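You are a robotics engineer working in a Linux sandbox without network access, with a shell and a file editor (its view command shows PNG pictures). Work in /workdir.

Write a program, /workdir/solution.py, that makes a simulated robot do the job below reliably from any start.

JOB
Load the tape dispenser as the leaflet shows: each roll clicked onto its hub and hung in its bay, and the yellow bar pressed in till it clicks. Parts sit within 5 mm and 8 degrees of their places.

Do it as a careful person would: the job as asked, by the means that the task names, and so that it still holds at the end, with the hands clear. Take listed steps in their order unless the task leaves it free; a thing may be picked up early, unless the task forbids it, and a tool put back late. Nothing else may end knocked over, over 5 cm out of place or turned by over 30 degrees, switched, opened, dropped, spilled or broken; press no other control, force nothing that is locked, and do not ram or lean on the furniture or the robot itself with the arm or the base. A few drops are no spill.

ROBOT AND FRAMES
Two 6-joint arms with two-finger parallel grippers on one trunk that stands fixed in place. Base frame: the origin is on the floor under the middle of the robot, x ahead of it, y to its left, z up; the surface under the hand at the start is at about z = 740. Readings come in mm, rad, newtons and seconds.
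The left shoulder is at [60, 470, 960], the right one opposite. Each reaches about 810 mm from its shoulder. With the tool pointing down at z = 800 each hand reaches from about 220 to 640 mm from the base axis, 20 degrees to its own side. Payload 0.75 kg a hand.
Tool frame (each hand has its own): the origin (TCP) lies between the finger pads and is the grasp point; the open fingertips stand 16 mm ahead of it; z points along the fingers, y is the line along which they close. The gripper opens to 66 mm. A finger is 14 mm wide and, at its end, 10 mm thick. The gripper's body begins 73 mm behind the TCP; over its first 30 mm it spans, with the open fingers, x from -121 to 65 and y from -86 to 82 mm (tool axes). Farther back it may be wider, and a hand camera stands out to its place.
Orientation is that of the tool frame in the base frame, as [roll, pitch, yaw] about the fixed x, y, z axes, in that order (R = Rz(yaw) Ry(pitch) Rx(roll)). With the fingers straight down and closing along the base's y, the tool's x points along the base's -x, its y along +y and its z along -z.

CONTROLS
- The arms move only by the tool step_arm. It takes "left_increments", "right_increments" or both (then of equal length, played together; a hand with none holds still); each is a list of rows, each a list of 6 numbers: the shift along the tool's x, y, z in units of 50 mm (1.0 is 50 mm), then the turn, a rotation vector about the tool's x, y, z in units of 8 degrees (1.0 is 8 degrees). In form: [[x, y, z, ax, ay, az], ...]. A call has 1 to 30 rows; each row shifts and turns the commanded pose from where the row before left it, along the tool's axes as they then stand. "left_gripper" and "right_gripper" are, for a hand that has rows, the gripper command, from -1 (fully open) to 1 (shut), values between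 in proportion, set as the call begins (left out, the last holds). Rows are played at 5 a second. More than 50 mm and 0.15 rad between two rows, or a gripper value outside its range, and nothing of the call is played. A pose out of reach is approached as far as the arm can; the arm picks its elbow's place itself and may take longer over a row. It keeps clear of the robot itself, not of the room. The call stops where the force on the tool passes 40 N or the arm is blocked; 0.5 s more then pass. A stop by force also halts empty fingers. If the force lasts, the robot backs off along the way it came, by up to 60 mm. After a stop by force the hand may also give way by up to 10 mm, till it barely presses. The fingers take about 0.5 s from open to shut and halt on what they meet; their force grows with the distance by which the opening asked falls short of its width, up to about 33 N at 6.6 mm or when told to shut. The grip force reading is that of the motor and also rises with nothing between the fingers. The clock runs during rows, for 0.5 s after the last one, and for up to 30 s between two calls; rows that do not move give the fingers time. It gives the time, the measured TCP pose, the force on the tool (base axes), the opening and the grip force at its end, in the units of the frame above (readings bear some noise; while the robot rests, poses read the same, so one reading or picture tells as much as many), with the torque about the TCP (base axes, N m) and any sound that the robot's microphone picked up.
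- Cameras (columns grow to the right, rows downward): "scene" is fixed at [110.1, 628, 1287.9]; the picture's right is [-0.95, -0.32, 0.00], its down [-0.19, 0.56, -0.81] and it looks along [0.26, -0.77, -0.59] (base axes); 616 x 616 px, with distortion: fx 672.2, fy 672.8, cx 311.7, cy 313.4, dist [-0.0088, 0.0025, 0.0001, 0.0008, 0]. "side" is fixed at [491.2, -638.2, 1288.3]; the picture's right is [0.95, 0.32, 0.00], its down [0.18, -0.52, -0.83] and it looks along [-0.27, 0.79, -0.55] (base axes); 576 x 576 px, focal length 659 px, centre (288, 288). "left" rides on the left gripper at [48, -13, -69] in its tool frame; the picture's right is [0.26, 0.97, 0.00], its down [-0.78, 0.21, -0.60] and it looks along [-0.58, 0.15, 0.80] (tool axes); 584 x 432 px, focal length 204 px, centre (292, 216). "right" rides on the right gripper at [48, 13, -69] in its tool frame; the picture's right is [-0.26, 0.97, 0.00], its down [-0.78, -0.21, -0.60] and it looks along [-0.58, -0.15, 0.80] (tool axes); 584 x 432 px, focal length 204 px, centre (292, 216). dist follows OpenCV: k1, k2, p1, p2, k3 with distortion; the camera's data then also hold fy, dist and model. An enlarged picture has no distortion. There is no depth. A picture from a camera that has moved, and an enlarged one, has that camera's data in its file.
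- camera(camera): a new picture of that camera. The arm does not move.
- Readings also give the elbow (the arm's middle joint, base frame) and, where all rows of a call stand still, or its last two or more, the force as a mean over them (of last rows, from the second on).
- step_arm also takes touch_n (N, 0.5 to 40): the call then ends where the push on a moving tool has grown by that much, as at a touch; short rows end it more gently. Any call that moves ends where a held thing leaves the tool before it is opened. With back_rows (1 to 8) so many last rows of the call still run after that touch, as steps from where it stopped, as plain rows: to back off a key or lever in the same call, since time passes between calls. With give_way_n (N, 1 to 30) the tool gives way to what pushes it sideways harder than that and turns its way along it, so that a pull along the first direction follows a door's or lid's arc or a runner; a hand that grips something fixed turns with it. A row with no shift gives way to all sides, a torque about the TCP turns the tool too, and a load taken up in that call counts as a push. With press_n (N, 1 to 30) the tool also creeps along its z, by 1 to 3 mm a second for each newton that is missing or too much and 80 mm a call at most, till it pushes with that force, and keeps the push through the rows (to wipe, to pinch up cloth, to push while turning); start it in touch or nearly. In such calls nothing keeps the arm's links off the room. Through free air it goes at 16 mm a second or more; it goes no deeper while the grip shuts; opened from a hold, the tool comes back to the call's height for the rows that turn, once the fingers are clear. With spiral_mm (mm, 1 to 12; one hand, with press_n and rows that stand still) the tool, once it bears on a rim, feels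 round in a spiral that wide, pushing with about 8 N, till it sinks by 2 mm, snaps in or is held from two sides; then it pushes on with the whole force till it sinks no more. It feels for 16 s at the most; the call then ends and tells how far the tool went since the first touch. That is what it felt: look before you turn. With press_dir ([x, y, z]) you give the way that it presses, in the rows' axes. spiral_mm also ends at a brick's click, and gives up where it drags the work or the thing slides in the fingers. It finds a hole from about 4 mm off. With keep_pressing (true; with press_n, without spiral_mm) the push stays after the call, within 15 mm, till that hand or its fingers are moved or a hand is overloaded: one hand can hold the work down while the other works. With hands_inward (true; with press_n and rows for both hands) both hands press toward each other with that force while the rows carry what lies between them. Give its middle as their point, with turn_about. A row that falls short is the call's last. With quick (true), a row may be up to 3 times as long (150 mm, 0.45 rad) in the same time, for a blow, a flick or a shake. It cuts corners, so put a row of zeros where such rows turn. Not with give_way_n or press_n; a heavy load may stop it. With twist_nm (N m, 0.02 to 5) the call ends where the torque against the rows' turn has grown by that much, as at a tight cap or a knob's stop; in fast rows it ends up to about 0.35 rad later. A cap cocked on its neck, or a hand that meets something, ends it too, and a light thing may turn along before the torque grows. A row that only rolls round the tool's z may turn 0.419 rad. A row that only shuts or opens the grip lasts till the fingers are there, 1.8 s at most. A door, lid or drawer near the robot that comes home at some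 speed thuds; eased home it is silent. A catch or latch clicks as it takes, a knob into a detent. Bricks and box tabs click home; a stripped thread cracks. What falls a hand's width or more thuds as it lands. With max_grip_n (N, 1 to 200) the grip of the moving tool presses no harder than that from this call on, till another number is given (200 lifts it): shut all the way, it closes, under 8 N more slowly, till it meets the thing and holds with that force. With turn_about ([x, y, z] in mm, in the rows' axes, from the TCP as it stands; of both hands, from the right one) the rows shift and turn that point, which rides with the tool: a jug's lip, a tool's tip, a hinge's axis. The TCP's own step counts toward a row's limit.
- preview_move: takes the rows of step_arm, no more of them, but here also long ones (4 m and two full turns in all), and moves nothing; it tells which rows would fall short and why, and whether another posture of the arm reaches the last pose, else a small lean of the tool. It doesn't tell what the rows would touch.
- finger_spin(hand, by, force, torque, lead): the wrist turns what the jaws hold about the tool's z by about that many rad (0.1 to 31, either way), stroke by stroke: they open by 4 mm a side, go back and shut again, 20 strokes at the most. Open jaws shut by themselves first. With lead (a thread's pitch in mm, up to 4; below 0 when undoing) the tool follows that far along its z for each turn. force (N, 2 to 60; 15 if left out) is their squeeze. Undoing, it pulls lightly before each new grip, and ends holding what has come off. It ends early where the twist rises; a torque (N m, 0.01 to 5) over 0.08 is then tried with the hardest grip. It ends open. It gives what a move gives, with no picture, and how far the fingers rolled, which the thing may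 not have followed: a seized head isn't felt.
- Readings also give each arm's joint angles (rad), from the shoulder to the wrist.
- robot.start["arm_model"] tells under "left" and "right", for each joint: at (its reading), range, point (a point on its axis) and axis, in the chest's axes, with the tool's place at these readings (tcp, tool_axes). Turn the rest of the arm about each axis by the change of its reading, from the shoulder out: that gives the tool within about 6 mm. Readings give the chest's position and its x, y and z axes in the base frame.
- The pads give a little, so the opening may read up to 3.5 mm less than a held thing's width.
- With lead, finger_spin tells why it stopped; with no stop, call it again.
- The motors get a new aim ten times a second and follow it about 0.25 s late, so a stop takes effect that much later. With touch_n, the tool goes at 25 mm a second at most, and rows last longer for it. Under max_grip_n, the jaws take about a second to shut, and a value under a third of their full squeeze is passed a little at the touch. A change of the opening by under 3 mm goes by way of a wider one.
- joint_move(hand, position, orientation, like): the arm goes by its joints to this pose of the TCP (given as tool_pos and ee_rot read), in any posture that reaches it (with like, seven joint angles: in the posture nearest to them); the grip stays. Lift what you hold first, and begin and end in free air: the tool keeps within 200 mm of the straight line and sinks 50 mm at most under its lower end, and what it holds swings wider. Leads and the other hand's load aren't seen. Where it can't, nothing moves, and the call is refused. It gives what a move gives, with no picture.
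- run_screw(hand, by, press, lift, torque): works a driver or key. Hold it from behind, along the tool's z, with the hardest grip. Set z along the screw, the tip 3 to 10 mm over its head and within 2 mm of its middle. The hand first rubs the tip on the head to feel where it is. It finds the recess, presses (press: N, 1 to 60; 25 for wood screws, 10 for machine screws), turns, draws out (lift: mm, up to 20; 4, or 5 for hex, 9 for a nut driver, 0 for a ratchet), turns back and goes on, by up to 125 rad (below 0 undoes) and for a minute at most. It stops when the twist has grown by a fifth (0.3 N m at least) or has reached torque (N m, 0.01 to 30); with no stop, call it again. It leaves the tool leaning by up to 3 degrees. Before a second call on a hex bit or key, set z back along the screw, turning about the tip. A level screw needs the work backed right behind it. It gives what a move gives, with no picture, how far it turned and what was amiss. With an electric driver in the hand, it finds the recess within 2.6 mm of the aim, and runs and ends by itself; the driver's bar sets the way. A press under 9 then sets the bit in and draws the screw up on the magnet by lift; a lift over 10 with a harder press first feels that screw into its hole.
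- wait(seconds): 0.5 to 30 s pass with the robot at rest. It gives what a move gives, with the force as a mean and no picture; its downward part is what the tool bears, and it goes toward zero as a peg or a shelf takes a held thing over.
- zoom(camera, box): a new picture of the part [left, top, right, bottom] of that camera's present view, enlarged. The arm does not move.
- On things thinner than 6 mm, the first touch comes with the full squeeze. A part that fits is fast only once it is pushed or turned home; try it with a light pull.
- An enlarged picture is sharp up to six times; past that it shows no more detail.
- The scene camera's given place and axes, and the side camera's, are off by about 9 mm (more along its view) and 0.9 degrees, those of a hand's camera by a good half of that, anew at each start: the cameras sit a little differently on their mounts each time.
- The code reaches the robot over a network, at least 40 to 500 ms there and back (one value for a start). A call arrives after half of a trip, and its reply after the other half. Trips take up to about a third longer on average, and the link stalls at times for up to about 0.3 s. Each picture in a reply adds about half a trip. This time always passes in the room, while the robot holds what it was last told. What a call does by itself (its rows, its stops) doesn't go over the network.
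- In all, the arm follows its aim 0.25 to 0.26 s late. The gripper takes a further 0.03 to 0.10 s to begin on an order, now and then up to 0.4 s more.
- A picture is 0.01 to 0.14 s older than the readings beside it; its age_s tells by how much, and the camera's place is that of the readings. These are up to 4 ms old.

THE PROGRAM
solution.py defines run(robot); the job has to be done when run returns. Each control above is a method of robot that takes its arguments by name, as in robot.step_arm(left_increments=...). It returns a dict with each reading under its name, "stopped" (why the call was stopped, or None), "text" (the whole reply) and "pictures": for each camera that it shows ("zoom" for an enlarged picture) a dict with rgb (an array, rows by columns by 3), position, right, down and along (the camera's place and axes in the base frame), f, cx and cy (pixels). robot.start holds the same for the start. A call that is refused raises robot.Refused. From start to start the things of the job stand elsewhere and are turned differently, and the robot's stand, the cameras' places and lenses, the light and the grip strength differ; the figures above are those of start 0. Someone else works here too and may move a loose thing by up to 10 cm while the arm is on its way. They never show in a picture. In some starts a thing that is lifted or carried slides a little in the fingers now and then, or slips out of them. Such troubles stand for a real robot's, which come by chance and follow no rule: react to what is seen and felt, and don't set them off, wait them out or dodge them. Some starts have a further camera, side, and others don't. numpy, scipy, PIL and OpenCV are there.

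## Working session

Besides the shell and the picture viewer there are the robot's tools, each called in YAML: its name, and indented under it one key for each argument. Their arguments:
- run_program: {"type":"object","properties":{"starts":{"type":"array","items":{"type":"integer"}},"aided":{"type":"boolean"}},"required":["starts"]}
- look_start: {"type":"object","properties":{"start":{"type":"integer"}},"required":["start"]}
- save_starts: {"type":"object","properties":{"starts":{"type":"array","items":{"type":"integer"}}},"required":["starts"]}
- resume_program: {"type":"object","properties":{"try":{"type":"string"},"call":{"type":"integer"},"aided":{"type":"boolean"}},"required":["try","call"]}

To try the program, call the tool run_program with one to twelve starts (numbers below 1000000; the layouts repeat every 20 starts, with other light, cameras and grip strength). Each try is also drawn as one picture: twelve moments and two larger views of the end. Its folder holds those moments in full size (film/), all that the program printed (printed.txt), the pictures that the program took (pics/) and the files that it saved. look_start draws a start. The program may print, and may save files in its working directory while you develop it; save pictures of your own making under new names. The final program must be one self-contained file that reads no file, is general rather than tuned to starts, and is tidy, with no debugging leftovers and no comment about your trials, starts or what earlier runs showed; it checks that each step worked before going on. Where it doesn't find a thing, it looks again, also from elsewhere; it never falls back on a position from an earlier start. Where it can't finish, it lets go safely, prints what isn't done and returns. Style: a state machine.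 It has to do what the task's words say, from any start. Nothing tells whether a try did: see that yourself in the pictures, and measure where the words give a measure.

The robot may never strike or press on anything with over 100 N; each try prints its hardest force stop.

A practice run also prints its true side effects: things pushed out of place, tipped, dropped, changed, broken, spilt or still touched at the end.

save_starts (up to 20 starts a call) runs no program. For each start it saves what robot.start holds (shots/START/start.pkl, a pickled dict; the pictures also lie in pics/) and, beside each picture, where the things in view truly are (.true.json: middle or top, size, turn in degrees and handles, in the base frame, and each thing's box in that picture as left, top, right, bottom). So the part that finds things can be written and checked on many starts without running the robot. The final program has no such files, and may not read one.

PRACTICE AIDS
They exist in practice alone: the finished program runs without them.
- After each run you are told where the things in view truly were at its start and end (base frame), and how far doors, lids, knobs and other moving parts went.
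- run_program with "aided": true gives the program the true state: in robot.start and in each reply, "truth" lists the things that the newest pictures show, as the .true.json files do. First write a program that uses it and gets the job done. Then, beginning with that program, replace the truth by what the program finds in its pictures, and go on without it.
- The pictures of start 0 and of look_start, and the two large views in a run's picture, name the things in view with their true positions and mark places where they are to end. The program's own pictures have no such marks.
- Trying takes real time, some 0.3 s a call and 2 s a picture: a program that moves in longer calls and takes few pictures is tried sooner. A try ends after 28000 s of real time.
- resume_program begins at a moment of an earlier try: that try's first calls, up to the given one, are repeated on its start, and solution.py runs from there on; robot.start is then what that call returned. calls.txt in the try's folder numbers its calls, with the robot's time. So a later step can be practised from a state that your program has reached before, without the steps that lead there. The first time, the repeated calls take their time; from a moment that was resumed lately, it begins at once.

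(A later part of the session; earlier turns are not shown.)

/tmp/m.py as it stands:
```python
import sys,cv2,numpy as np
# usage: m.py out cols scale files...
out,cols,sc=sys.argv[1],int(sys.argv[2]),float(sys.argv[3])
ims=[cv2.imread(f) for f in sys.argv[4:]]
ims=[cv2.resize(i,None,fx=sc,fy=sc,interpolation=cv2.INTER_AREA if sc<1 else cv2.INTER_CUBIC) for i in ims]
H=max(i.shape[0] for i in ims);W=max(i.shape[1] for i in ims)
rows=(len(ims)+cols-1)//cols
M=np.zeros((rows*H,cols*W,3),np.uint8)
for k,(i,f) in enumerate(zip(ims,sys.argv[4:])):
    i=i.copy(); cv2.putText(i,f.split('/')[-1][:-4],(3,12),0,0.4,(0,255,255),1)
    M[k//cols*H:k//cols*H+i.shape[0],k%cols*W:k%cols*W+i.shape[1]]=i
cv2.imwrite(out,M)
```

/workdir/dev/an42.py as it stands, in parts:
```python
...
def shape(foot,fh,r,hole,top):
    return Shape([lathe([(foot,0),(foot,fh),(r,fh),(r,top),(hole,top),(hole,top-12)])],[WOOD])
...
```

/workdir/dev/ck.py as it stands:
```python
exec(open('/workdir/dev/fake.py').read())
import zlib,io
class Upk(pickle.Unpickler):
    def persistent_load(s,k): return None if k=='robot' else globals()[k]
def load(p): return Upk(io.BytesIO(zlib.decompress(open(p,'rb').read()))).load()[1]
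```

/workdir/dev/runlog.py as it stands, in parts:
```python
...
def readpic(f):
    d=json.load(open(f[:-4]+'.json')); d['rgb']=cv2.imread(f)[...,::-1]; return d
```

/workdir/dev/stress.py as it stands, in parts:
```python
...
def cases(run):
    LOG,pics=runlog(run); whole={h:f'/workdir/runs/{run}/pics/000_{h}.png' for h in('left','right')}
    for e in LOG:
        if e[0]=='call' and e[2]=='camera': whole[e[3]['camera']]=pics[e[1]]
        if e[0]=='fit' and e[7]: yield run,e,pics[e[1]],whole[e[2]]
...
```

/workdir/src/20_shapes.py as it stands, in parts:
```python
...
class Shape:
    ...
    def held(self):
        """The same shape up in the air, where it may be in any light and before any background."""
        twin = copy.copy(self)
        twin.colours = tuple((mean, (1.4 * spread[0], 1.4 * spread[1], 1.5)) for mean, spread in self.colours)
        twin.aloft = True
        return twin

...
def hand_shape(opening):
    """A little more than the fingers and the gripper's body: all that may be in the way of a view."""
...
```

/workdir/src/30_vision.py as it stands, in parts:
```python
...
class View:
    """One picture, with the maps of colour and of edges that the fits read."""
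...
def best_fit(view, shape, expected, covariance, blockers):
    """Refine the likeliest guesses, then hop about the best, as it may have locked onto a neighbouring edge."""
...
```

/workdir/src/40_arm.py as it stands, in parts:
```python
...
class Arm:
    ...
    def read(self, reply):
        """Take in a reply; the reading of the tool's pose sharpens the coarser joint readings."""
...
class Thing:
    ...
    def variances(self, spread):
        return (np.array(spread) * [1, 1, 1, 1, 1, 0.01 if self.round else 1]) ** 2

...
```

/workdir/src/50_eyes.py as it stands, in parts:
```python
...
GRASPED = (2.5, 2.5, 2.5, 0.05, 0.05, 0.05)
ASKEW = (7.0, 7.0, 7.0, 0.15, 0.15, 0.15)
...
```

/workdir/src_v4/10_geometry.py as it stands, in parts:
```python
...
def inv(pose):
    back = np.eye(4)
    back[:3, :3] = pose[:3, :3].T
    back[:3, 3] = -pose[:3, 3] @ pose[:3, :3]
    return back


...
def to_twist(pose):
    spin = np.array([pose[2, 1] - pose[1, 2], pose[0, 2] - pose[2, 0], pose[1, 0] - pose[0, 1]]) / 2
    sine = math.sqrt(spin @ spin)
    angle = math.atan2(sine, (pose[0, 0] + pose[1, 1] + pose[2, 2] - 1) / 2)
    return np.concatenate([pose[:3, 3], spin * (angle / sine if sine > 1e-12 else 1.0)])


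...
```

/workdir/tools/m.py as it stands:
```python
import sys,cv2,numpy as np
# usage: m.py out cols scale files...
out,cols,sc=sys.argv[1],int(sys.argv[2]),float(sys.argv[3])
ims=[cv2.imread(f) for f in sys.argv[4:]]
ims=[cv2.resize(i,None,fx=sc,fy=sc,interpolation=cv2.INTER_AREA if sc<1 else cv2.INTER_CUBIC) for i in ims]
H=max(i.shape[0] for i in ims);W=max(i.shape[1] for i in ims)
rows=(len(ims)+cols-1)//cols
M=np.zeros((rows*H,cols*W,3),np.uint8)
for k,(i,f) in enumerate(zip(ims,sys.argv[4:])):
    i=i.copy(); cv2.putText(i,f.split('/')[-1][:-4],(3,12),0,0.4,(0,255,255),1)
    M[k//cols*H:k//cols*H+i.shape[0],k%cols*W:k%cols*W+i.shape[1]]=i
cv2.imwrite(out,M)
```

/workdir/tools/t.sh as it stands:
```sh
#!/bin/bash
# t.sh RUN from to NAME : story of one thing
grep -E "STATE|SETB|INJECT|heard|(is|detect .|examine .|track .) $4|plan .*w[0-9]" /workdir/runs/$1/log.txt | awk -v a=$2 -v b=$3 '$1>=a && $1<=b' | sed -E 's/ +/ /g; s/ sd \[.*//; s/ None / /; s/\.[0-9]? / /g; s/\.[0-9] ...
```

```bash
cd /workdir; cat src/60_motion.py
```

```text
# ---------------------------------------------------------------- keeping clear

TIP = move(PAD_X, 0, FINGERTIP)
# The gripper's body as balls (x, y, z, radius) in the tool frame: rail, housing, camera and wrist.
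BODY_BALLS = np.array([(x, y, -79, 5) for x in (-12, 12) for y in (-71, -58, -44, -28, -10, 10, 28, 44, 58, 71)]
                      + [(side * (26 - abs(y) / 7), y, -93, 6) for side in (1, -1) for y in range(-70, 71, 20)]
                      + [(x, y, z, 16) for x, z in ((-76, -122), (-98, -106)) for y in (-10, 10)]
                      + [(-45, 0, -120, 16), (53, 6, -77, 15), (53, -6, -77, 15), (-6, 0, -118, 33), (0, 0, -165, 40)])


def finger_balls(opening):
    return np.array([(x, side * (opening / 2 + y), z, r) for side in (1, -1) for x, y, z, r in (
        (1, 1, 13, 3), (5.5, 1, 13, 3), (-1, 2, 4, 5), (6, 2, 4, 5), (-3, 5, -8, 7), (7, 5, -8, 7), (-7, 9, -22, 11),
        (7, 9, -22, 11), (-15, 11, -42, 15), (14, 11, -42, 15), (-12, 12, -62, 15), (10, 12, -62, 15))])


def ball_gap(some, others):
    near = others[norm(others[:, :3] - some[:, :3].mean(0)) < 450]
    return (cdist(some[:, :3], near[:, :3]) - some[:, 3:] - near[:, 3]).min(initial=99)


class Room:
    """Distances between an arm, with what it holds, and everything else."""

    def __init__(self, world, arms, things):
        self.world, self.arms, self.things = world, arms, things
        self.front, self.back, self.left, self.right = 250.0, 650.0, 400.0, -400.0

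    def mark_out(self, stands):
        """The hubs' stands mark the work place: table edge in front, leaflet behind, other things to both sides."""
        x, y, _ = np.array([self.world.pose(stand)[:3, 3] for stand in stands]).T
        self.front, self.back, self.left, self.right = x.max() - 205, x.max() + 59, y.max() + 105, y.min() - 170

    def favour(self, thing, x, y):
        """How likely a thing is to lie at these places."""
        free = (y < self.left) & (y > self.right + 75)
        for other in self.things:
            if other is not thing and other.round and other.tumbles and other.pose is not None and other.holder is None:
                middle = carry(self.world.pose(other), other.shape.middle)
                free &= np.hypot(x - middle[0], y - middle[1]) > other.shape.radius + 6
        return (x < self.back + 15) * np.where(free, 1.0, 0.3)

    @staticmethod
    def links(arm, tool, q):
        """Balls (x, y, z, radius) along the upper arm and the forearm."""
        elbow = arm.shoulder + (turn(2, q[0]) @ turn(1, q[1]))[:3, :3] @ arm.UPPER
        wrist = tool[:3, 3] - arm.HAND * tool[:3, 2]
        steps = np.arange(1, 7)[:, None] / 6
        middles = np.vstack([arm.shoulder + (elbow - arm.shoulder) * steps, elbow + (wrist - elbow) * steps])
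        return np.c_[middles, np.full(12, 45)]

    def arm_balls(self, arm, tool, q, opening):
        hand = np.vstack([finger_balls(opening), BODY_BALLS])
        return np.vstack([np.c_[carry(tool, hand[:, :3]), hand[:, 3]], self.links(arm, tool, q)])

    def surroundings(self, points):
        x, y, z = (points - (0, 0, TABLE)).T
        leaflet = np.maximum((self.back - x) * 0.88 + z * 0.47, z - 280)
        tall = np.max([self.left + 200 - y, z - 200, 250 - x], 0)
        return np.min([z, leaflet, tall, np.maximum(self.left - y, z - 90), np.maximum(y - self.right, z - 50),
                       np.maximum(x - 200, z - 105)], 0)

    def leeway(self, thing, points):
        """How far points of a thing that lies on the table are from all else."""
        gaps = [other.shape.distance(carry(inv(self.world.pose(other)), points)).min() for other in self.things
                if other is not thing and other.pose is not None]
        return min(*gaps, self.back - points[:, 0].max())

    def supports(self, thing, pose):
        """False if a thing at this pose would lie in the table, or hang in the air with nothing near it."""
        height = thing.shape.lowest(pose) - TABLE
        return height > -14 and (height < 14 or self.leeway(thing, carry(pose, thing.shape.hull)) < 18)

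    def checker(self, arm, opening, other_arm, cargo=None, touching=()):
        """A function of a tool pose and its joint angles that gives the least gap to anything, in mm.

        The other arm is given as balls. The fingers and the cargo (points in the tool frame) may touch
        the things named in touching.
        """
        world = self.world
        solids = [(thing.shape, inv(world.pose(thing)), thing in touching) for thing in self.things
                  if thing.pose is not None and thing.holder is not arm and not (thing.holder and thing in touching)]
        cargo = np.zeros((0, 3)) if cargo is None else cargo
        hand = np.vstack([BODY_BALLS, finger_balls(opening), np.c_[cargo, np.zeros(len(cargo))]])
        body = 12 + len(BODY_BALLS)
        leniency = 1 + 2.0 * (np.arange(12 + len(hand)) >= body) * bool(touching)

        def gap(tool, q, rival=other_arm):
            balls = np.vstack([self.links(arm, tool, q), np.c_[carry(tool, hand[:, :3]), hand[:, 3]]])
            least = min(40, ((self.surroundings(balls[:, :3]) - balls[:, 3]) * leniency).min())
            for shape, into, touched in solids:
                some = balls[:body] if touched else balls
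                points = carry(into, some[:, :3])
                near = norm(points - shape.middle) - some[:, 3] < shape.radius + least
                if near.any():
                    least = min(least, (shape.distance(points[near]) - some[near, 3]).min())
            return min(least, ball_gap(balls[:len(balls) - len(cargo) * bool(touching)], rival))
        return gap

    def route(self, arm, goal):
        """Joint angles to pass on the way to a goal, ending with it; None if no clear way is found."""
        world, start, other = self.world, arm.q, self.arms[1 - self.arms.index(arm)]
        cargo = None if arm.load is None else carry(world.in_hand(arm.load), arm.load.shape.hull)
        rival = self.arm_balls(other, world.tool(other), other.q, other.opening)
        checker = self.checker(arm, arm.opening, rival, cargo)

        def gap(q):
            return checker(world.tool(arm, q), q)
        ends = [(q, gap(q)) for q in (start, goal)]

        def clear(a, b):
            for t in np.linspace(0, 1, int(np.abs(b - a).max() / 0.05) + 3)[1:-1]:
                q = a + (b - a) * t
                if gap(q) < min(25, *(least - 3 + 60 * np.abs(q - end).max() for end, least in ends)):
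                    return False
            return True

        def free(q):
            return q is not None and arm.margin(q) > 0.05 and gap(q) > 25

        def raised(q, height):
            return world.joints(arm, move(-0.4 * height, 0.4 * height * arm.outward, height) @ world.tool(arm, q), q)
        ways = [[]] + [way for h in (50, 100, 170) for way in
                       ([raised(start, h)], [raised(goal, h)], [raised(start, h), raised(goal, h)])]
        ways += [[(start + goal) / 2 + RANDOM.normal(size=6) * 0.35 - (0, 0.3, 0, 0, 0, 0)] for _ in range(40)]
        for way in ways:
            if all(map(free, way)) and all(map(clear, [start] + way, way + [goal])):
                return way + [goal]
        return None


# ---------------------------------------------------------------- moving

class Setback(Exception):
    """A step did not work; the job looks at how things stand and goes on from there."""


class Motion:
    """Drives the arms by their joints, making up for the droop and the friction of each."""

    def __init__(self, robot, world, room, arms):
        self.robot, self.world, self.room, self.arms = robot, world, room, arms
        self.clicks, self.popped = 0, False

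    def call(self, arm, aim, control, **arguments):
        """Run a control that leaves the arm's motors aiming at these joint angles."""
        reply = control(**arguments)
        for each in self.arms:
            each.read(reply)
        arm.aim = arm.q if reply['stopped'] else aim
        heard = str(reply.get('heard'))
        self.clicks += 'click' in heard or 'snap' in heard
        self.popped |= 'pop' in heard
        if reply['stopped']:
            raise Setback(reply['stopped'])
        for each in self.arms:
            if each.has_lost_load():
                raise Setback('the %s slipped from the %s hand' % (each.load.name, each.side))

    def play(self, arm, aims, still=1, **options):
        """Aim the motors at these joint angles, one a row, and then hold still for some rows."""
        poses, units = [arm.pose(q) for q in (arm.aim, *aims)], np.repeat([50, math.radians(8)], 3)
        rows = [(to_twist(inv(a) @ b) / units).tolist() for a, b in zip(poses, poses[1:])] + [[0.0] * 6] * still
        self.call(arm, aims[-1], self.robot.step_arm, **{arm.side + '_increments': rows}, **options)

    def pause(self, arm):
        self.call(arm, arm.aim, self.robot.wait, seconds=0.5)

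    def rest(self, arm, **options):
        """Aim the motors so that the arm stays where it is and pushes on nothing."""
        self.play(arm, [(arm.aim + arm.q + arm.droop) / 2, arm.q + arm.droop], 2, **options)

    def grip(self, arm, opening):
        arm.asked = opening
        self.rest(arm, **{arm.side + '_gripper': max(-1.0, 1 - opening / 33)})

    @staticmethod
    def learn(arm, direction):
        """After a free move each joint lags its aim by its droop and its play."""
        miss = (arm.aim - arm.q - arm.droop - direction * arm.play) * np.abs(direction)
        arm.droop = np.clip(arm.droop + miss * (0.25, 0.35, 0.35, 0.25, 0.25, 0.25), *arm.DROOPS)
        play = arm.play + direction * miss * (0.2, 0.35, 0.15, 0.05, 0.03, 0.03)
        arm.play = np.clip(play, 0.5 * arm.PLAY, 2 * arm.PLAY)

    def swing(self, arm, aim):
        """Turn all joints evenly; where the robot's own planner finds no way, play that move as rows."""
        try:
            self.call(arm, aim, self.robot.joint_move, hand=arm.side, position=arm.pose(aim)[:3, 3].tolist(),
                      orientation=to_angles(arm.pose(aim)), like=np.insert(aim * arm.signs, 2, 0).tolist())
        except self.robot.Refused:
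            count = int(np.abs(aim - arm.aim) @ (1.8, 1.8, 1.5, 1, 1, 1) / 0.14) + 1
            aims = np.linspace(arm.aim, aim, count + 1)[1:]
            for first in range(0, count, 25):
                self.play(arm, list(aims[first:first + 25]))

    def travel(self, arm, goal):
        """Go through free air to these joint angles."""
        way = self.room.route(arm, goal)
        if way is None:
            raise Setback('no clear way for the %s arm' % arm.side)
        for q in way:
            direction = np.sign(q - arm.q)
            self.swing(arm, np.clip(q + arm.droop + direction * arm.play, *arm.LIMITS.T))
            if np.abs(arm.q - q).max() > 0.15:
                raise Setback('the %s arm did not get there' % arm.side)
        self.pause(arm)
        self.learn(arm, direction)

    def step(self, arm, goal, pace=6.0, free=True):
        """Move the tool to a pose nearby, at a pace in mm a row. Returns by how far it missed."""
        q = self.world.joints(arm, goal, arm.q)
        if q is None or np.abs(q - arm.q).max() > 0.8:
            raise Setback('out of reach of the %s arm' % arm.side)
        change, gap = q - arm.q, arm.gap(self.world.tool(arm), goal)
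        direction = np.sign(change) * (np.abs(change) > 0.2 * arm.PLAY)
        lead = arm.q + arm.droop + direction * arm.play
        count = min(int(max(norm(gap[:3]), 150 * norm(gap[3:])) / pace) + 1, 28)
        self.play(arm, [lead + change * (k + 1) / count for k in range(count)])
        if free and not arm.is_propped():
            self.learn(arm, direction)
        return norm(arm.gap(self.world.tool(arm), goal) * (1, 1, 1, 40, 40, 40))

    def glide(self, arm, goal, stride=20.0, pace=6.0):
        """Move the tool along a straight line, correcting after each stride."""
        start = self.world.tool(arm)
        way = to_twist(inv(start) @ goal)
        count, miss = int(max(norm(way[:3]), 150 * norm(way[3:])) / stride) + 1, 0.0
        for k in range(count):
            miss, before = self.step(arm, start @ from_twist(way * (k + 1) / count), pace), miss
            if min(miss, before) > 12 or miss > 5 and arm.is_propped():
                raise Setback('something is in the way of the %s hand' % arm.side)
        return miss

    def settle(self, arm, goal, precision):
        """Glide to a pose and correct until the tool rests close to it, or bears on something just short of it."""
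        miss = self.glide(arm, goal, 14.0)
        for attempt in range(10):
            if miss < (5.0 if arm.is_propped() else precision * (1 + 0.03 * attempt + 0.02 * attempt ** 2)):
                return
            if arm.is_propped():
                break
            miss = self.step(arm, goal)
        raise Setback('the %s hand does not get to its place' % arm.side)

    def lower(self, arm, goal, depth):
        """Lower the load to a goal through a mouth that far above it; where it catches, try a little to the side."""
        for nudge in arm.load.nudges:
            end = move(*self.world.pose(arm.load)[:3, :3] @ nudge) @ goal
            self.glide(arm, shifted(end, UP, depth + 8))
            self.step(arm, shifted(end, UP, depth + 3), 3.0)
            for height in np.linspace(depth + 3, 0, int(depth / 5) + 3)[1:]:
                miss = self.step(arm, shifted(end, UP, height), 3.0, free=False)
                if miss > (5 if arm.is_propped() else 8):
                    break
            if miss < 4.5:
                return
        raise Setback('the %s has caught on an edge' % arm.load.name)

    def drag(self, arm, shift):
        """Slide what the hand grips over the table, pulling harder while it sticks. Returns how far it went."""
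        start, gone, pull = self.world.tool(arm), np.zeros(3), 6.0
        while (shift - gone) @ shift > 3 * norm(shift) and pull < 34 and norm(arm.force) < 32:
            q = self.world.joints(arm, move(*gone) @ start, arm.q)
            if q is None:
                break
            way = shift * (gone @ shift / (shift @ shift) + 15 / norm(shift)) - gone
            aim = q + arm.droop + pull * way / norm(way) @ arm.levers() / arm.STIFFNESS
            self.play(arm, list(np.linspace(arm.aim, aim, 4)[1:]))
            before, gone = gone, (self.world.tool(arm) - start)[:3, 3] * (1, 1, 0)
            pull += np.interp((gone - before) @ shift / norm(shift), (0, 4, 10), (2, 0.2, -1))
        self.play(arm, list(np.linspace(arm.aim, arm.q + arm.droop, 6)[1:]))
        return gone

    def press(self, arm, force, depth):
        """Push straight down, harder and harder, until something clicks. True if it did."""
        clicks, start = self.clicks, self.world.tool(arm)[:3, 3]
        for level in np.arange(6, force + 0.1, 3):
            missing = np.clip((level * UP - arm.force) * (0.4, 0.4, 0.9), -6, 6)
            self.play(arm, [arm.aim - missing @ arm.levers() / arm.STIFFNESS], 2)
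            if self.clicks > clicks or norm(self.world.tool(arm)[:3, 3] - start) > depth:
                break
        self.rest(arm)
        return self.clicks > clicks
```

```bash
cd /workdir; cat dev/runlog.py; cat tools/replay.py; N=40 tools/t.sh 036_start51 1 110 'bar'
```

```text
exec(open('/workdir/dev/ck.py').read())
class U(pickle.Unpickler):
    def find_class(s,m,n):
        try: return super().find_class(m,n)
        except Exception: return object
def runlog(R):
    LOG=U(open(f'/workdir/runs/{R}/log.pkl','rb')).load()
    files=sorted((f for f in glob.glob(f'/workdir/runs/{R}/pics/*.png') if not f.split('/')[-1].startswith('000')),key=lambda f:int(f.split('/')[-1].split('_')[0]))
    ns=[c[1] for c in LOG if c[0]=='call' and c[2] in('zoom','camera')]
    return LOG,dict(zip(ns,files[len(files)-len(ns):]))
def readpic(f):
    d=json.load(open(f[:-4]+'.json')); d['rgb']=cv2.imread(f)[...,::-1]; return d
# replay.py RUN from to NAME camera box : write a solution.py that replays logged calls and watches one thing
import pickle,sys
class U(pickle.Unpickler):
    def find_class(s,m,n):
        try: return super().find_class(m,n)
        except Exception: return object
r,a,b,name,cam,box=sys.argv[1],int(sys.argv[2]),int(sys.argv[3]),sys.argv[4],sys.argv[5],eval(sys.argv[6])
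LOG=U(open(f'/workdir/runs/{r}/log.pkl','rb')).load()
import json
calls=json.loads(json.dumps([(c[1],c[2],c[3]) for c in LOG if c[0]=='call' and a<c[1]<=b and c[2] not in('zoom','camera')],default=float))
open('/workdir/solution.py','w').write(f'''CALLS={calls!r}
def run(robot):
    for n,name,kw in CALLS:
        r=getattr(robot,name)(**kw)
        z=robot.zoom(camera={cam!r},box={box!r})
        print(n,r['stopped'],r.get('heard'),[(t['centre'],t['tilt']) for t in z.get('truth',[]) if t['name']=={name!r}])
''')
11 detect r bar True [476 54 753 ] [-0 0 92]
11 is bar [476 54 753 ] [-0 0 92] truth None
11:survey 22 track l bar True e0.78 c0.41 sh1.00 [ 0 -0 -0 -0 -0 0]
22 is bar [478 51 752] [-0 0 91] truth None
22:pick 22 plan 0.52 lw18 3 [2.73, 0, 1.16, 0.03, -0, 0]
26 track l bar True e0.84 c0.59 sh1.00 [-1 0 0 -1 -0 -0 ]
30 track l bar True e0.84 c0.51 sh1.00 [ 0 -0 -0 0 -0 0]
37 is bar left [477 51 824] [ 0 0 92 ] truth None
38 track l bar True e0.64 c0.18 sh0.46 [ -6 10 -23 -5 3 0]
38:set_bar 42 track l bar True e0.59 c0.31 sh0.57 [ -3 -12 19 5 -2 -0 ]
42 SETBACK set_bar the dispenser has been moved
42 is bar left [317 65 900] [ 5 -2 91] truth None
42:recover 44 is bar left [318 64 901 ] [ 5 -2 91] truth None
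44:survey 54 is bar left [ 350 403 1064] [ 2 0 -177] truth None
55 track l bar True e0.61 c0.16 sh0.61 [ 9 -0 -1 -0 -3 0]
55:set_bar 60 track l bar True e0.61 c0.34 sh0.69 [1 0 0 0 5 0 ]
63 track l bar True e0.76 c0.42 sh0.59 [26 0 0 0 3 -1 ]
63 SETBACK set_bar the dispenser has been moved
63 is bar left [305 100 844] [ 0 3 91] truth None
63:recover 66 is bar left [305 99 875] [ 0 2 91] truth None
66:survey 75 is bar left [ 315 401 1061] [ 2 4 -177] truth None
75:survey 83 is bar left [ 314 402 1060] [ 2 4 -177] truth None
84 track l bar True e0.82 c0.35 sh0.62 [10 -0 -3 0 5 -0]
84:set_bar 89 track l bar True e0.83 c0.45 sh0.62 [ 5 0 0 -0 -0 -0]
92 track l bar True e0.86 c0.44 sh0.61 [ 4 0 0 0 0 -0]
94 track l bar True e0.86 c0.43 sh0.61 [ 0 0 0 0 0 -0 ]
100 ! step_arm ['heard: snap']
107 track l bar True e0.85 c0.57 sh0.97 [-0 0 -0 0 -0 0]
107 is bar [305 72 805] [ 0 -0 92] truth None
107:pick 107 plan 0.99 lw11 0 [0.49, 0, 3.83, 0, 0, 0]
```

```bash
cd /workdir; cat src/70_plans.py
```

```text
# ---------------------------------------------------------------- choosing grips and poses

STAND_OFF, OVER_BAY = 70.0, 100.0
SPARE, WIDE_OPEN = 18.0, 66.0
FLIPS, AROUND = (0.0, math.pi), (-4.0, 4.0)
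CRAMPED, MOST_SLIDE = 0.15, 39.0


def pinch(lean, flip, inset=0.0):
    """A tool from above, closing along y and leaning about y; the origin lies on the pads, inset from the tips."""
    return turn(1, lean) @ turn(2, flip) @ DOWN @ inv(TIP) @ move(z=inset)


def optimise(merit, choices, bounds, rounds=20):
    """The highest merit(choice, *values) that differential evolution finds, as (merit, choice, values)."""
    low, high = np.array(bounds, float).T
    size = 4 + 6 * np.count_nonzero(high - low)

    def trial(choice, values):
        return merit(choice, *values), choice, values

    def worth(result):
        return result[0]
    crowds = [sorted((trial(choice, RANDOM.uniform(low, high)) for _ in range(6 * size)), key=worth)[-size:]
              for choice in choices]
    for generation in range(1, rounds + 1):
        for crowd in crowds:
            for k, (_, choice, values) in enumerate(crowd):
                a, b = (crowd[i][2] for i in RANDOM.choice(size, 2, replace=False))
                leader = crowd[-1 - RANDOM.integers(size // 4)][2]
                child = values + RANDOM.uniform(0.4, 0.9) * (leader - values + a - b)
                crowd[k] = max(crowd[k], trial(choice, np.clip(child, low, high)), key=worth)
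            crowd.sort(key=worth)
        crowds.sort(key=lambda crowd: crowd[-1][0])
        if generation % 7 == 0:
            crowds = crowds[len(crowds) // 2:]
    return crowds[-1][-1]


def axis_turns(most):
    """Rotations that tip a round thing's axis every way, by up to so many degrees."""
    return [turn(2, around) @ turn(1, tip) for tip in degrees(*range(0, most + 1, 18))
            for around in np.linspace(0, 2 * math.pi, 1 + int(17 * math.sin(tip)), endpoint=False)]


class Way:
    """One way to hold a part. In its frame the pads meet at the origin, close along y and come from +z.

    The number where, from -4 to 4, slides that frame along a straight part or turns it about a round one.
    """

    def __init__(self, width, frame, slide=0.0, aside=0.0):
        self.width, self.frame, self.slide, self.aside = width, frame, slide, aside

    def at(self, where):
        return (move(where * self.slide) if self.slide else turn(2, where)) @ self.frame

    def grip(self, flip, lean, where, shallow=0.0, tilt=0.0, skew=0.0):
        """The tool in the part's frame. With tilt or skew, the part turns to the closing fingers."""
        return (self.at(where) @ move(z=2.5 * abs(math.sin(lean))) @ turn(2, skew) @ turn(0, tilt)
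                @ pinch(lean, flip, 5 - shallow) @ move(self.aside))

    def cost(self, lean, where, shallow=0.0, tilt=0.0, skew=0.0):
        return 0.25 * abs(lean) + (where * self.slide / 150) ** 2 + 0.03 * shallow + 0.3 * abs(tilt) + 0.4 * abs(skew)


def rim_way(width, middle, radius=41.0):
    return Way(width, move(radius, 0, middle) @ turn(1, math.pi / 2) @ turn(2, math.pi / 2))


def turned_over(shape):
    return about(shape.middle, turn(0, math.pi))


def axle_ways(shape):
    """Holds on the axle of a hub, at the drum's end and at the flange's."""
    end = move(z=2 * shape.middle[2] - 9)
    return [Way(2 * AXLE, end), Way(2 * AXLE, turned_over(shape) @ end)]


class Part(Thing):
    """A thing that is carried to its base. Only the first of its ways lets it be put there.

    goal(hold, there) is the tool's pose in the base's frame as it does so, given the tool's pose in the
    part's frame and a number from -4 to 4 for what is left free. nudges are the shifts to try where it catches.
    """

    bounds, stand_off, there_cost = [(-0.8, 0.8), AROUND, (0, 0), (0, 0), (0, 0)], STAND_OFF, 0.0
    nudges = [(0, 0, 0), (0, 0, 0), (1.3, 1.3, 0), (-1.3, -1.3, 0), (1.3, -1.3, 0), (-1.3, 1.3, 0)]


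class Dispenser(Part):
    """It is never lifted, but may be slid along its y by its post. slide is the next such move, slid their sum."""

    bounds = [(-0.8, 0.8), (-0.5, 0.5), (0, 0), (0, 0), (0, 0)]

    def __init__(self):
        super().__init__('dispenser', dispenser_shape(), [move()], degrees(0, 45, 90, 135), degrees(*range(0, 360, 12)))
        self.base, self.slide, self.slid = self, 0.0, 0.0
        self.ways = [Way(22, move(0, POST_Y, POST_TOP - 7), 5)]

    def goal(self, hold, there):
        return move(y=self.slide) @ hold


class Bar(Part):
    """It may be held from any of its four long sides; only a hold from above lets its pegs into the sockets."""

    bounds, placing = [(-0.7, 0.7), AROUND, (0, 3), (-0.5, 0.5), (-0.35, 0.35)], 'set_bar'

    def __init__(self, dispenser):
        shape, faces = bar_shape(), [turn(0, angle) for angle in degrees(0, 90, 180, 270)]
        tumbles = [turn(2, yaw) @ turn(1, pitch) @ face for yaw in degrees(*range(0, 180, 12))
                   for pitch in degrees(0, -20, 20, -40, 40, -65, 65) for face in faces]
        super().__init__('bar', shape, [shape.laid(face) for face in faces], degrees(*range(0, 180, 6)),
                         tumbles=tumbles, twins=[about((0, 0, 18), face) for face in faces[1:]])
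        self.base = dispenser
        self.ways = [Way(width, move(z=18) @ face @ move(z=1), slide)
                     for face, width, slide in zip(faces, (BAR_WIDTH, BAR_HEIGHT - PEG_LENGTH) * 2, (12, 6) * 2)]

    def seat(self, flip=0.0):
        """The bar, pressed home, in the dispenser's frame."""
        return move(0, POST_Y, POST_TOP - PEG_LENGTH) @ turn(2, flip)

    def goal(self, hold, there):
        return self.seat(math.pi * (there > 0)) @ hold


class Hub(Part):
    """It stays on its stand until it bears its roll, and is carried only if it has fallen off."""

    placing = 'set_hub'

    def __init__(self, name, width, colours, stand):
        shape = hub_shape(width, colours)
        super().__init__(name, shape, [move(z=AXLE_END)], tumbles=axis_turns(180), twins=[turned_over(shape)])
        self.base, self.ways = stand, [*axle_ways(shape), rim_way(width + 2, shape.middle[2], 32)]

    def goal(self, hold, there):
        return move(z=AXLE_END + 1) @ turn(2, there) @ hold


class Roll(Part):
    """Origin in the middle of its lower face. It is held by its wall, with one finger inside, or by its rim."""

    placing = 'set_roll'

    def __init__(self, name, radius, width, colour, hub):
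        super().__init__(name, roll_shape(radius, width, colour), [move()], tumbles=axis_turns(90))
        self.base, self.width = hub, width
        self.ways = [Way(radius - BORE, move((BORE + radius) / 2, 0, width - 5) @ turn(2, math.pi / 2), aside=PAD_X),
                     rim_way(width, width / 2)]

    def goal(self, hold, there):
        """The roll goes down over its hub until the inner finger is nearly on the drum."""
        lowest = carry(hold, [(-2, 0, FINGERTIP), (8.5, 0, FINGERTIP)])[:, 2].min()
        return move(z=FLANGE_HIGH + self.width + 3 - lowest) @ turn(2, there) @ hold

    def thumbs(self, lean, flip):
        """The wide open fingers with their tips on the roll's upper face."""
        return move(26 - 4 * math.tanh(9 * lean), 0, self.width + 5 * abs(math.sin(lean))) @ pinch(lean, flip)


class Reel(Part):
    """A roll clicked onto its hub. It hangs at the dispenser's x; side is +1 where its flange faces -x."""

    stand_off, there_cost, placing = OVER_BAY, 0.06, 'hang_reel'
    nudges = [(0, 0, along) for along in (0, 1.5, -1.5, 3, -3)]

    def __init__(self, name, radius, width, colours, dispenser, x, side):
        shape = hub_shape(width, colours, radius)
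        super().__init__(name, shape, [move(z=AXLE_END)], tumbles=axis_turns(180), twins=[turned_over(shape)])
        self.base, self.radius, self.x, self.side = dispenser, radius, x, side
        self.ways = [rim_way(width + 1, shape.middle[2] - 0.5), *axle_ways(shape)]

    def seat(self, lean=0.0):
        """The hung reel in the dispenser's frame, its x axis leaning from the vertical about the axle."""
        return (move(self.x, SEAT_Y, SEAT_Z) @ turn(0, lean) @ turn(1, self.side * math.pi / 2)
                @ turn(2, math.pi * (self.side > 0)) @ move(*-self.shape.middle))

    def goal(self, hold, there):
        return move(0.5 * self.side) @ self.seat(0.24 * there) @ turn(2, -math.atan2(-hold[1, 2], -hold[0, 2])) @ hold


class Bay:
    """What goes into one bay: at first a hub and a roll, later the reel that they make."""

    def __init__(self, label, hub_label, radius, width, colours, dispenser, x, side):
        self.stand = Thing('stand of the %s hub' % hub_label, stand_shape(), [move()])
        self.hub = Hub(hub_label + ' hub', width, colours[1:], self.stand)
        self.roll = Roll(label + ' roll', radius, width, colours[0], self.hub)
        self.reel = Reel(label + ' reel', radius, width, colours, dispenser, x, side)
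        self.parts, self.clicks, self.presses = [self.hub, self.roll], 0, 0

    def regroup(self):
        """Go over from hub and roll to the reel, or back."""
        for part in self.parts:
            part.pose = None
        self.parts = [self.reel] if self.hub in self.parts else [self.hub, self.roll]


class Planner:
    """Rates poses by how easily an arm reaches them and how much room they leave."""

    def __init__(self, world, room, arms, parked):
        self.world, self.room, self.arms, self.parked = world, room, arms, parked
        self.failures = []

    def other(self, arm):
        return self.arms[1 - self.arms.index(arm)]

    def is_parked(self, arm):
        return np.abs(arm.q - self.parked[arm]).max() < 0.15

    def checker(self, arm, opening, cargo=None, touching=()):
        """Gaps for one arm while the other is parked."""
        other = self.other(arm)
        rival = self.room.arm_balls(other, other.pose(self.parked[other]), self.parked[other], 66)
        return self.room.checker(arm, opening, rival, cargo, touching)

    def rate(self, arm, gap, pose, back=UP, depth=STAND_OFF):
        """Merit (above 0 if it can be done, 1 at best) and joint angles of a pose that is entered from its back."""
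        overreach = arm.overreach(pose)
        if overreach > -1:
            return -0.5 - overreach / 100, None
        q = max(arm.solve(pose), key=lambda angles: arm.ease(angles) - 0.2 * abs(angles[3]))
        read = pose @ inv(self.world.tool(arm, q)) @ arm.pose(q)
        ease = 1.0
        for at in (shifted(read, back, depth), read):
            if arm.overreach(at) > -1:
                return -0.5 - arm.overreach(at) / 100, None
            near = min(arm.solve(at), key=lambda angles: np.abs(angles - q).sum())
            ease = min(ease, arm.ease(near), 3 - 3 * np.abs(near - q).max())
        merit = min(ease, gap(pose, near) / 18) if ease > -0.3 else ease
        for distance in (18, 36, depth) if depth else ():
            if merit > 0 and (back[2] < 0.95 or pose[2, 3] + distance < TABLE + 70):
                merit = min(merit, gap(shifted(pose, back, distance), near) / 18)
        if merit <= 0:
            return merit / 3, near
        repeats = sum(norm(arm.gap(failed, pose) * (1, 1, 1, 60, 60, 60)) < 25 for failed in self.failures)
        return math.sqrt(merit) * (1 - 0.04 * abs(q[3]) - 0.02 * abs(q[5])) * 0.6 ** max(repeats - 1, 0), near

    def placing(self, arm, part):
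        """A function of a hold and of where it goes that rates the placing of a part."""
        gap, base = self.checker(arm, part.ways[0].width + 13, touching=[part, part.base]), self.world.pose(part.base)

        def merit(hold, there):
            worth = self.rate(arm, gap, base @ part.goal(hold, there), UP, part.stand_off)[0]
            return worth - part.there_cost * abs(there)
        return merit

    def best_place(self, arm, part):
        """How well and where an arm can place the part as it holds it now."""
        worth, _, (there,) = optimise(self.placing(arm, part), [inv(self.world.in_hand(part))], [AROUND], 6)
        return worth, there

    def best_holds(self, arm, part):
        """How well an arm could place a part, and with what lean, for each flip of the hand."""
        way, placing = part.ways[0], self.placing(arm, part)

        def merit(flip, lean, there):
            return placing(way.grip(flip, lean, 0), there) - way.cost(lean, 0)
        leans = (0, 0) if isinstance(part, Reel) else part.bounds[0]
        results = [optimise(merit, [flip], [leans, AROUND], 6) for flip in FLIPS]
        return [(worth, flip, how[0]) for worth, flip, how in results]

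    def best_grip(self, part):
        """Worth, arm, way, flip and the rest of a grip: one that also places the part, or else one to hand it over."""
        lying = self.world.pose(part)
        ways = [way for way in part.ways if max((lying @ way.at(where))[2, 2] for where in range(-3, 4)) > 0.5]
        gaps = {(arm, way): self.checker(arm, way.width + SPARE, touching=[part]) for arm in self.arms for way in ways}
        placing = {arm: self.placing(arm, part) for arm in self.arms}

        def picking(arm, way, flip, lean, where, shallow, tilt, skew):
            frame, tool = lying @ way.at(where), lying @ way.grip(flip, lean, where, shallow, tilt, skew)
            worth = self.rate(arm, gaps[arm, way], tool, frame[:3, 2])[0]
            if worth > 0 and skew:
                turned = carry(frame @ turn(2, skew) @ inv(way.at(where)), part.shape.hull)
                worth = min(worth, max(self.room.leeway(part, turned) / 6 + 0.3, 0.5 - 10 * abs(skew)))
            return worth - 0.5 * (1 - frame[2, 2])

        def direct(choice, there, *how):
            (arm, way, flip), worth = choice, picking(*choice, *how)
            return (min(worth, placing[arm](way.grip(flip, *how[:3]), there)) if worth > 0 else worth) - way.cost(*how)

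        def indirect(choice, *how):
            (arm, way, _), worth = choice, picking(*choice, *how) - choice[1].cost(*how)
            return max(min(worth, able[self.other(arm)]), 0.4 * min(worth, able[arm])) + 0.1 * worth
        rounds, best = 35 if part.ways[0].slide else 20, (-math.inf,)
        if part.ways[0] in ways:
            choices = itertools.product(self.arms, ways[:1], FLIPS)
            worth, choice, how = optimise(direct, choices, [AROUND, *part.bounds], rounds)
            best = (worth, choice, how[1:]) if worth + choice[1].cost(*how[1:]) > 0 else best
        if best[0] < 0.25:
            able = {arm: max(self.best_holds(arm, part))[0] for arm in self.arms}
            other = optimise(indirect, itertools.product(self.arms, ways, FLIPS), part.bounds, rounds)
            best = other if other[0] > best[0] + 0.25 else best
        return (best[0], *best[1], best[2])

    def best_slide(self, dispenser, part, least):
        """The slide of the dispenser that leaves the best grip on a part; 0 if no grip is worth at least so much."""
        here, best = dispenser.pose, 0.0
        for slide in np.array([-1, 1, -0.5, 0.5]) * MOST_SLIDE - dispenser.slid:
            dispenser.pose = here @ move(y=slide)
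            pose = self.world.pose(dispenser)
            if pose[0, 3] > self.room.front + 55 and self.room.leeway(dispenser, carry(pose, dispenser.shape.hull)) > 6:
                worth = self.best_grip(part)[0]
                if worth > least and abs(slide) > 8:
                    least, best = worth, slide
        dispenser.pose = here
        return best

    def entry(self, arm, gap, pose, back=UP, depth=STAND_OFF):
        """The joint angles from which a pose is entered."""
        merit, q = self.rate(arm, gap, pose, back, depth)
        q = self.world.joints(arm, shifted(pose, back, depth), q) if merit > 0 else None
        if q is None:
            raise Setback('the %s arm cannot reach that far' % arm.side)
        return q

    def viewpoint(self, arm, target, distance):
        """Joint angles for a steep view of a point, in the part of the picture that the fingers leave free."""
        heading, gap = math.atan2(*(target - arm.shoulder)[1::-1]), self.checker(arm, arm.opening)
        eye = move(0.16 * distance - arm.mount[0, 3], 0, -arm.mount[2, 3] - distance)

        def pose(lean):
            return move(*target) @ turn(2, heading) @ turn(1, -lean) @ turn(2, -heading) @ DOWN @ eye
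        best = max(np.linspace(0, 1, 21), key=lambda lean: self.rate(arm, gap, pose(lean), UP, 0)[0] - 0.4 * lean)
        return self.entry(arm, gap, pose(best), UP, 0)
```

```bash
cd /workdir; cat > dev/slid.py <<'EOF'
import sys
exec(open('/workdir/dev/stress.py').read().split("if __name__")[0])
np.set_printoptions(precision=1,suppress=True)
for run,e,pf,wf in cases('036_start51'):
    if e[3]=='bar' and e[9] and e[1]<90:
        p=readpic(pf); v=View(p,e[12]); t=TH[e[3]]; bl=list(zip([hand_shape(o) for o in e[8]]+[TH[n].shape for n in e[11]],e[10]))
        print(e[1],pf[-14:],p['f'],np.sqrt(np.diag(e[5]))*[1,1,1,57,57,57])
        for sp in (GRASPED,ASKEW,(16,2.5,8,.05,.15,.05),(22,2,4,.04,.12,.04)):
          for rep in range(2):
            f=best_fit(v,t.shape.held(),e[4],np.diag(t.variances(sp))+np.diag([1,1,1,1e-4,1e-4,1e-4]),bl)
            print('   ',sp,'e%.2f c%.2f sh%.2f q%.2f'%(f.edge,f.colour,f.share,f.quality),to_twist(inv(e[4])@f.pose)*[1,1,1,57,57,57])
EOF
python dev/slid.py; ls runs/036_start51/ov | head -30 | tr '\n' ' '
```

```text
38 s/049_zoom.png 310.5 [7.4 7.4 7.4 9.  9.  9. ]
    (2.5, 2.5, 2.5, 0.05, 0.05, 0.05) e0.56 c0.19 sh0.71 q0.62 [ 1.   0.3 -1.8  0.3  2.5  0.1]
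    (2.5, 2.5, 2.5, 0.05, 0.05, 0.05) e0.58 c0.21 sh0.73 q0.64 [ 6.6 -0.1 -3.1  0.1  0.3  0.7]
    (7.0, 7.0, 7.0, 0.15, 0.15, 0.15) e0.65 c0.18 sh0.46 q0.71 [ -6.4   9.7 -23.5  -7.2   3.5   0.6]
    (7.0, 7.0, 7.0, 0.15, 0.15, 0.15) e0.64 c0.19 sh0.43 q0.70 [ -9.8   9.7 -22.8  -7.3   4.2   0.6]
    (16, 2.5, 8, 0.05, 0.15, 0.05) e0.86 c0.42 sh0.45 q0.98 [51.2  0.5 -3.4  0.  -0.1  0.9]
    (16, 2.5, 8, 0.05, 0.15, 0.05) e0.86 c0.42 sh0.45 q0.98 [51.2  0.5 -3.4  0.  -0.1  0.9]
    (22, 2, 4, 0.04, 0.12, 0.04) e0.86 c0.43 sh0.45 q0.98 [51.2  0.5 -3.4  0.  -0.1  0.9]
    (22, 2, 4, 0.04, 0.12, 0.04) e0.86 c0.43 sh0.45 q0.98 [51.2  0.5 -3.3  0.  -0.1  0.9]
42 s/054_zoom.png 368.1 [7.  7.1 7.1 8.8 8.7 8.6]
    (2.5, 2.5, 2.5, 0.05, 0.05, 0.05) e0.40 c-0.00 sh0.51 q0.40 [ -5.   -0.5 -16.3   5.    1.8  -0.2]
    (2.5, 2.5, 2.5, 0.05, 0.05, 0.05) e0.41 c0.20 sh0.45 q0.47 [-4.2 -1.3 -4.4 -2.9  0.3 -0.2]
    (7.0, 7.0, 7.0, 0.15, 0.15, 0.15) e0.59 c0.30 sh0.59 q0.68 [ -0.7 -12.5  18.9   5.7  -4.1   0.1]
    (7.0, 7.0, 7.0, 0.15, 0.15, 0.15) e0.57 c0.30 sh0.59 q0.67 [ -0.9 -12.7  18.3   5.6  -5.1   0.4]
    (16, 2.5, 8, 0.05, 0.15, 0.05) e0.77 c0.25 sh0.71 q0.84 [  8.4  -4.3 -55.3  -7.2  -1.4   0. ]
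    (16, 2.5, 8, 0.05, 0.15, 0.05) e0.77 c0.25 sh0.72 q0.84 [  8.4  -4.2 -55.3  -7.1  -1.3   0. ]
    (22, 2, 4, 0.04, 0.12, 0.04) e0.47 c-0.00 sh0.46 q0.47 [-17.1  -3.8 -13.8  -3.2  16.7  -0.6]
    (22, 2, 4, 0.04, 0.12, 0.04) e0.46 c-0.00 sh0.46 q0.46 [-17.   -3.9 -13.9  -3.3  16.6  -0.5]
55 s/070_zoom.png 389.3 [7.  7.  7.  8.6 8.6 8.6]
    (2.5, 2.5, 2.5, 0.05, 0.05, 0.05) e0.56 c0.16 sh0.64 q0.61 [ 6.8 -0.8 -1.8 -0.8 -3.5  0.7]
    (2.5, 2.5, 2.5, 0.05, 0.05, 0.05) e0.61 c0.17 sh0.61 q0.66 [ 8.8 -0.7 -1.4 -0.8 -3.   0.6]
    (7.0, 7.0, 7.0, 0.15, 0.15, 0.15) e0.60 c0.16 sh0.61 q0.65 [ 8.9 -0.7 -1.6 -0.8 -3.4  0.7]
    (7.0, 7.0, 7.0, 0.15, 0.15, 0.15) e0.60 c0.16 sh0.61 q0.65 [ 8.9 -0.7 -1.6 -0.8 -3.4  0.7]
    (16, 2.5, 8, 0.05, 0.15, 0.05) e0.86 c0.38 sh0.36 q0.97 [60.1 -0.2  0.9 -0.7 -1.7  0.2]
    (16, 2.5, 8, 0.05, 0.15, 0.05) e0.86 c0.38 sh0.36 q0.97 [60.1 -0.2  0.9 -0.7 -1.7  0.2]
    (22, 2, 4, 0.04, 0.12, 0.04) e0.86 c0.38 sh0.36 q0.97 [60.1 -0.2  0.9 -0.7 -1.7  0.3]
    (22, 2, 4, 0.04, 0.12, 0.04) e0.86 c0.38 sh0.36 q0.97 [60.1 -0.2  0.9 -0.7 -1.7  0.2]
60 s/076_zoom.png 327.0 [7.  7.  7.  8.6 8.6 8.6]
    (2.5, 2.5, 2.5, 0.05, 0.05, 0.05) e0.62 c0.34 sh0.69 q0.73 [ 4.   0.3  0.6  0.3  6.6 -0.3]
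    (2.5, 2.5, 2.5, 0.05, 0.05, 0.05) e0.61 c0.34 sh0.69 q0.71 [1.9 0.1 0.3 0.3 5.5 0. ]
    (7.0, 7.0, 7.0, 0.15, 0.15, 0.15) e0.61 c0.34 sh0.69 q0.71 [1.5 0.  0.2 0.3 5.4 0.1]
    (7.0, 7.0, 7.0, 0.15, 0.15, 0.15) e0.61 c0.34 sh0.69 q0.71 [ 2.   0.1  0.3  0.3  5.6 -0. ]
    (16, 2.5, 8, 0.05, 0.15, 0.05) e0.86 c0.44 sh0.52 q1.00 [49.9 -0.1 -5.4  0.5  9.3 -1.1]
    (16, 2.5, 8, 0.05, 0.15, 0.05) e0.86 c0.44 sh0.52 q1.00 [49.9 -0.1 -5.4  0.5  9.3 -1.1]
    (22, 2, 4, 0.04, 0.12, 0.04) e0.86 c0.44 sh0.52 q1.00 [50.  -0.1 -5.4  0.5  9.3 -1.1]
    (22, 2, 4, 0.04, 0.12, 0.04) e0.86 c0.44 sh0.52 q1.00 [50.  -0.1 -5.4  0.5  9.3 -1.1]
63 s/080_zoom.png 336.9 [7.  7.  7.  8.6 8.6 8.6]
    (2.5, 2.5, 2.5, 0.05, 0.05, 0.05) e0.61 c0.31 sh0.74 q0.70 [ 5.1  0.7  2.   0.3  3.7 -1. ]
    (2.5, 2.5, 2.5, 0.05, 0.05, 0.05) e0.58 c0.30 sh0.70 q0.67 [ 4.4 -0.2 -0.8  0.1 -0.9  0.2]
    (7.0, 7.0, 7.0, 0.15, 0.15, 0.15) e0.65 c0.32 sh0.68 q0.74 [ 9.2  0.3  0.5  0.3  1.7 -0.5]
    (7.0, 7.0, 7.0, 0.15, 0.15, 0.15) e0.64 c0.31 sh0.68 q0.73 [ 8.7  0.2  0.4  0.2  1.5 -0.5]
    (16, 2.5, 8, 0.05, 0.15, 0.05) e0.87 c0.44 sh0.49 q1.00 [48.6 -0.1 -0.9  0.3  3.6 -1. ]
    (16, 2.5, 8, 0.05, 0.15, 0.05) e0.87 c0.44 sh0.49 q1.00 [48.6 -0.1 -1.   0.3  3.6 -1. ]
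    (22, 2, 4, 0.04, 0.12, 0.04) e0.87 c0.44 sh0.49 q1.00 [48.6 -0.1 -0.9  0.3  3.5 -1. ]
    (22, 2, 4, 0.04, 0.12, 0.04) e0.73 c0.37 sh0.64 q0.84 [13.   0.5  1.3  0.3  3.6 -1. ]
84 s/104_zoom.png 301.1 [2.6 2.5 2.6 2.9 2.9 2.9]
    (2.5, 2.5, 2.5, 0.05, 0.05, 0.05) e0.82 c0.35 sh0.62 q0.92 [10.9 -0.1 -3.5  0.2  5.5 -0.3]
    (2.5, 2.5, 2.5, 0.05, 0.05, 0.05) e0.82 c0.35 sh0.62 q0.92 [10.9 -0.1 -3.5  0.2  5.6 -0.3]
    (7.0, 7.0, 7.0, 0.15, 0.15, 0.15) e0.82 c0.35 sh0.62 q0.92 [11.1 -0.1 -3.4  0.3  5.8 -0.3]
    (7.0, 7.0, 7.0, 0.15, 0.15, 0.15) e0.82 c0.35 sh0.62 q0.92 [11.2 -0.1 -3.4  0.3  5.8 -0.3]
    (16, 2.5, 8, 0.05, 0.15, 0.05) e0.84 c0.40 sh0.59 q0.96 [20.2 -0.1 -4.3  0.2  5.9 -0.3]
    (16, 2.5, 8, 0.05, 0.15, 0.05) e0.84 c0.40 sh0.59 q0.96 [20.2 -0.1 -4.3  0.3  5.9 -0.3]
    (22, 2, 4, 0.04, 0.12, 0.04) e0.84 c0.40 sh0.59 q0.96 [20.2 -0.1 -4.3  0.3  5.9 -0.3]
    (22, 2, 4, 0.04, 0.12, 0.04) e0.84 c0.40 sh0.59 q0.96 [20.2 -0.1 -4.3  0.3  5.9 -0.3]
89 s/110_zoom.png 319.7 [2.5 2.5 2.6 2.9 2.9 2.9]
    (2.5, 2.5, 2.5, 0.05, 0.05, 0.05) e0.86 c0.44 sh0.61 q0.99 [ 9.6  0.1  0.6 -0.2  0.1 -0.1]
    (2.5, 2.5, 2.5, 0.05, 0.05, 0.05) e0.83 c0.45 sh0.62 q0.96 [ 4.8  0.1  0.6 -0.2 -0.1 -0.1]
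    (7.0, 7.0, 7.0, 0.15, 0.15, 0.15) e0.86 c0.44 sh0.61 q0.99 [ 9.6  0.1  0.6 -0.2  0.1 -0.1]
    (7.0, 7.0, 7.0, 0.15, 0.15, 0.15) e0.86 c0.44 sh0.61 q0.99 [ 9.6  0.1  0.6 -0.2  0.1 -0.1]
    (16, 2.5, 8, 0.05, 0.15, 0.05) e0.86 c0.44 sh0.61 q0.99 [ 9.6  0.1  0.6 -0.2  0.1 -0.1]
    (16, 2.5, 8, 0.05, 0.15, 0.05) e0.86 c0.44 sh0.61 q0.99 [ 9.6  0.1  0.6 -0.2  0.1 -0.1]
    (22, 2, 4, 0.04, 0.12, 0.04) e0.86 c0.44 sh0.61 q0.99 [ 9.6  0.1  0.6 -0.2  0.1 -0.1]
    (22, 2, 4, 0.04, 0.12, 0.04) e0.86 c0.44 sh0.61 q0.99 [ 9.6  0.1  0.6 -0.2  0.1 -0.1]
006.jpg 007.jpg 008.jpg 009.jpg 010.jpg 011.jpg 017.jpg 018.jpg 019.jpg 020.jpg 021.jpg 022.jpg 026.jpg 030.jpg 038.jpg 042.jpg 050.jpg 051.jpg 052.jpg 053.jpg 054.jpg 055.jpg 060.jpg 063.jpg 072.jpg 073.jpg 074.jpg 075.jpg 079.jpg 080.jpg 
```

```bash
cd /workdir; python tools/m.py /tmp/a.png 3 0.8 runs/036_start51/ov/038.jpg runs/036_start51/ov/042.jpg runs/036_start51/ov/055.jpg runs/036_start51/ov/060.jpg runs/036_start51/ov/063.jpg runs/036_start51/ov/084.jpg
```

```text
(no output)
```

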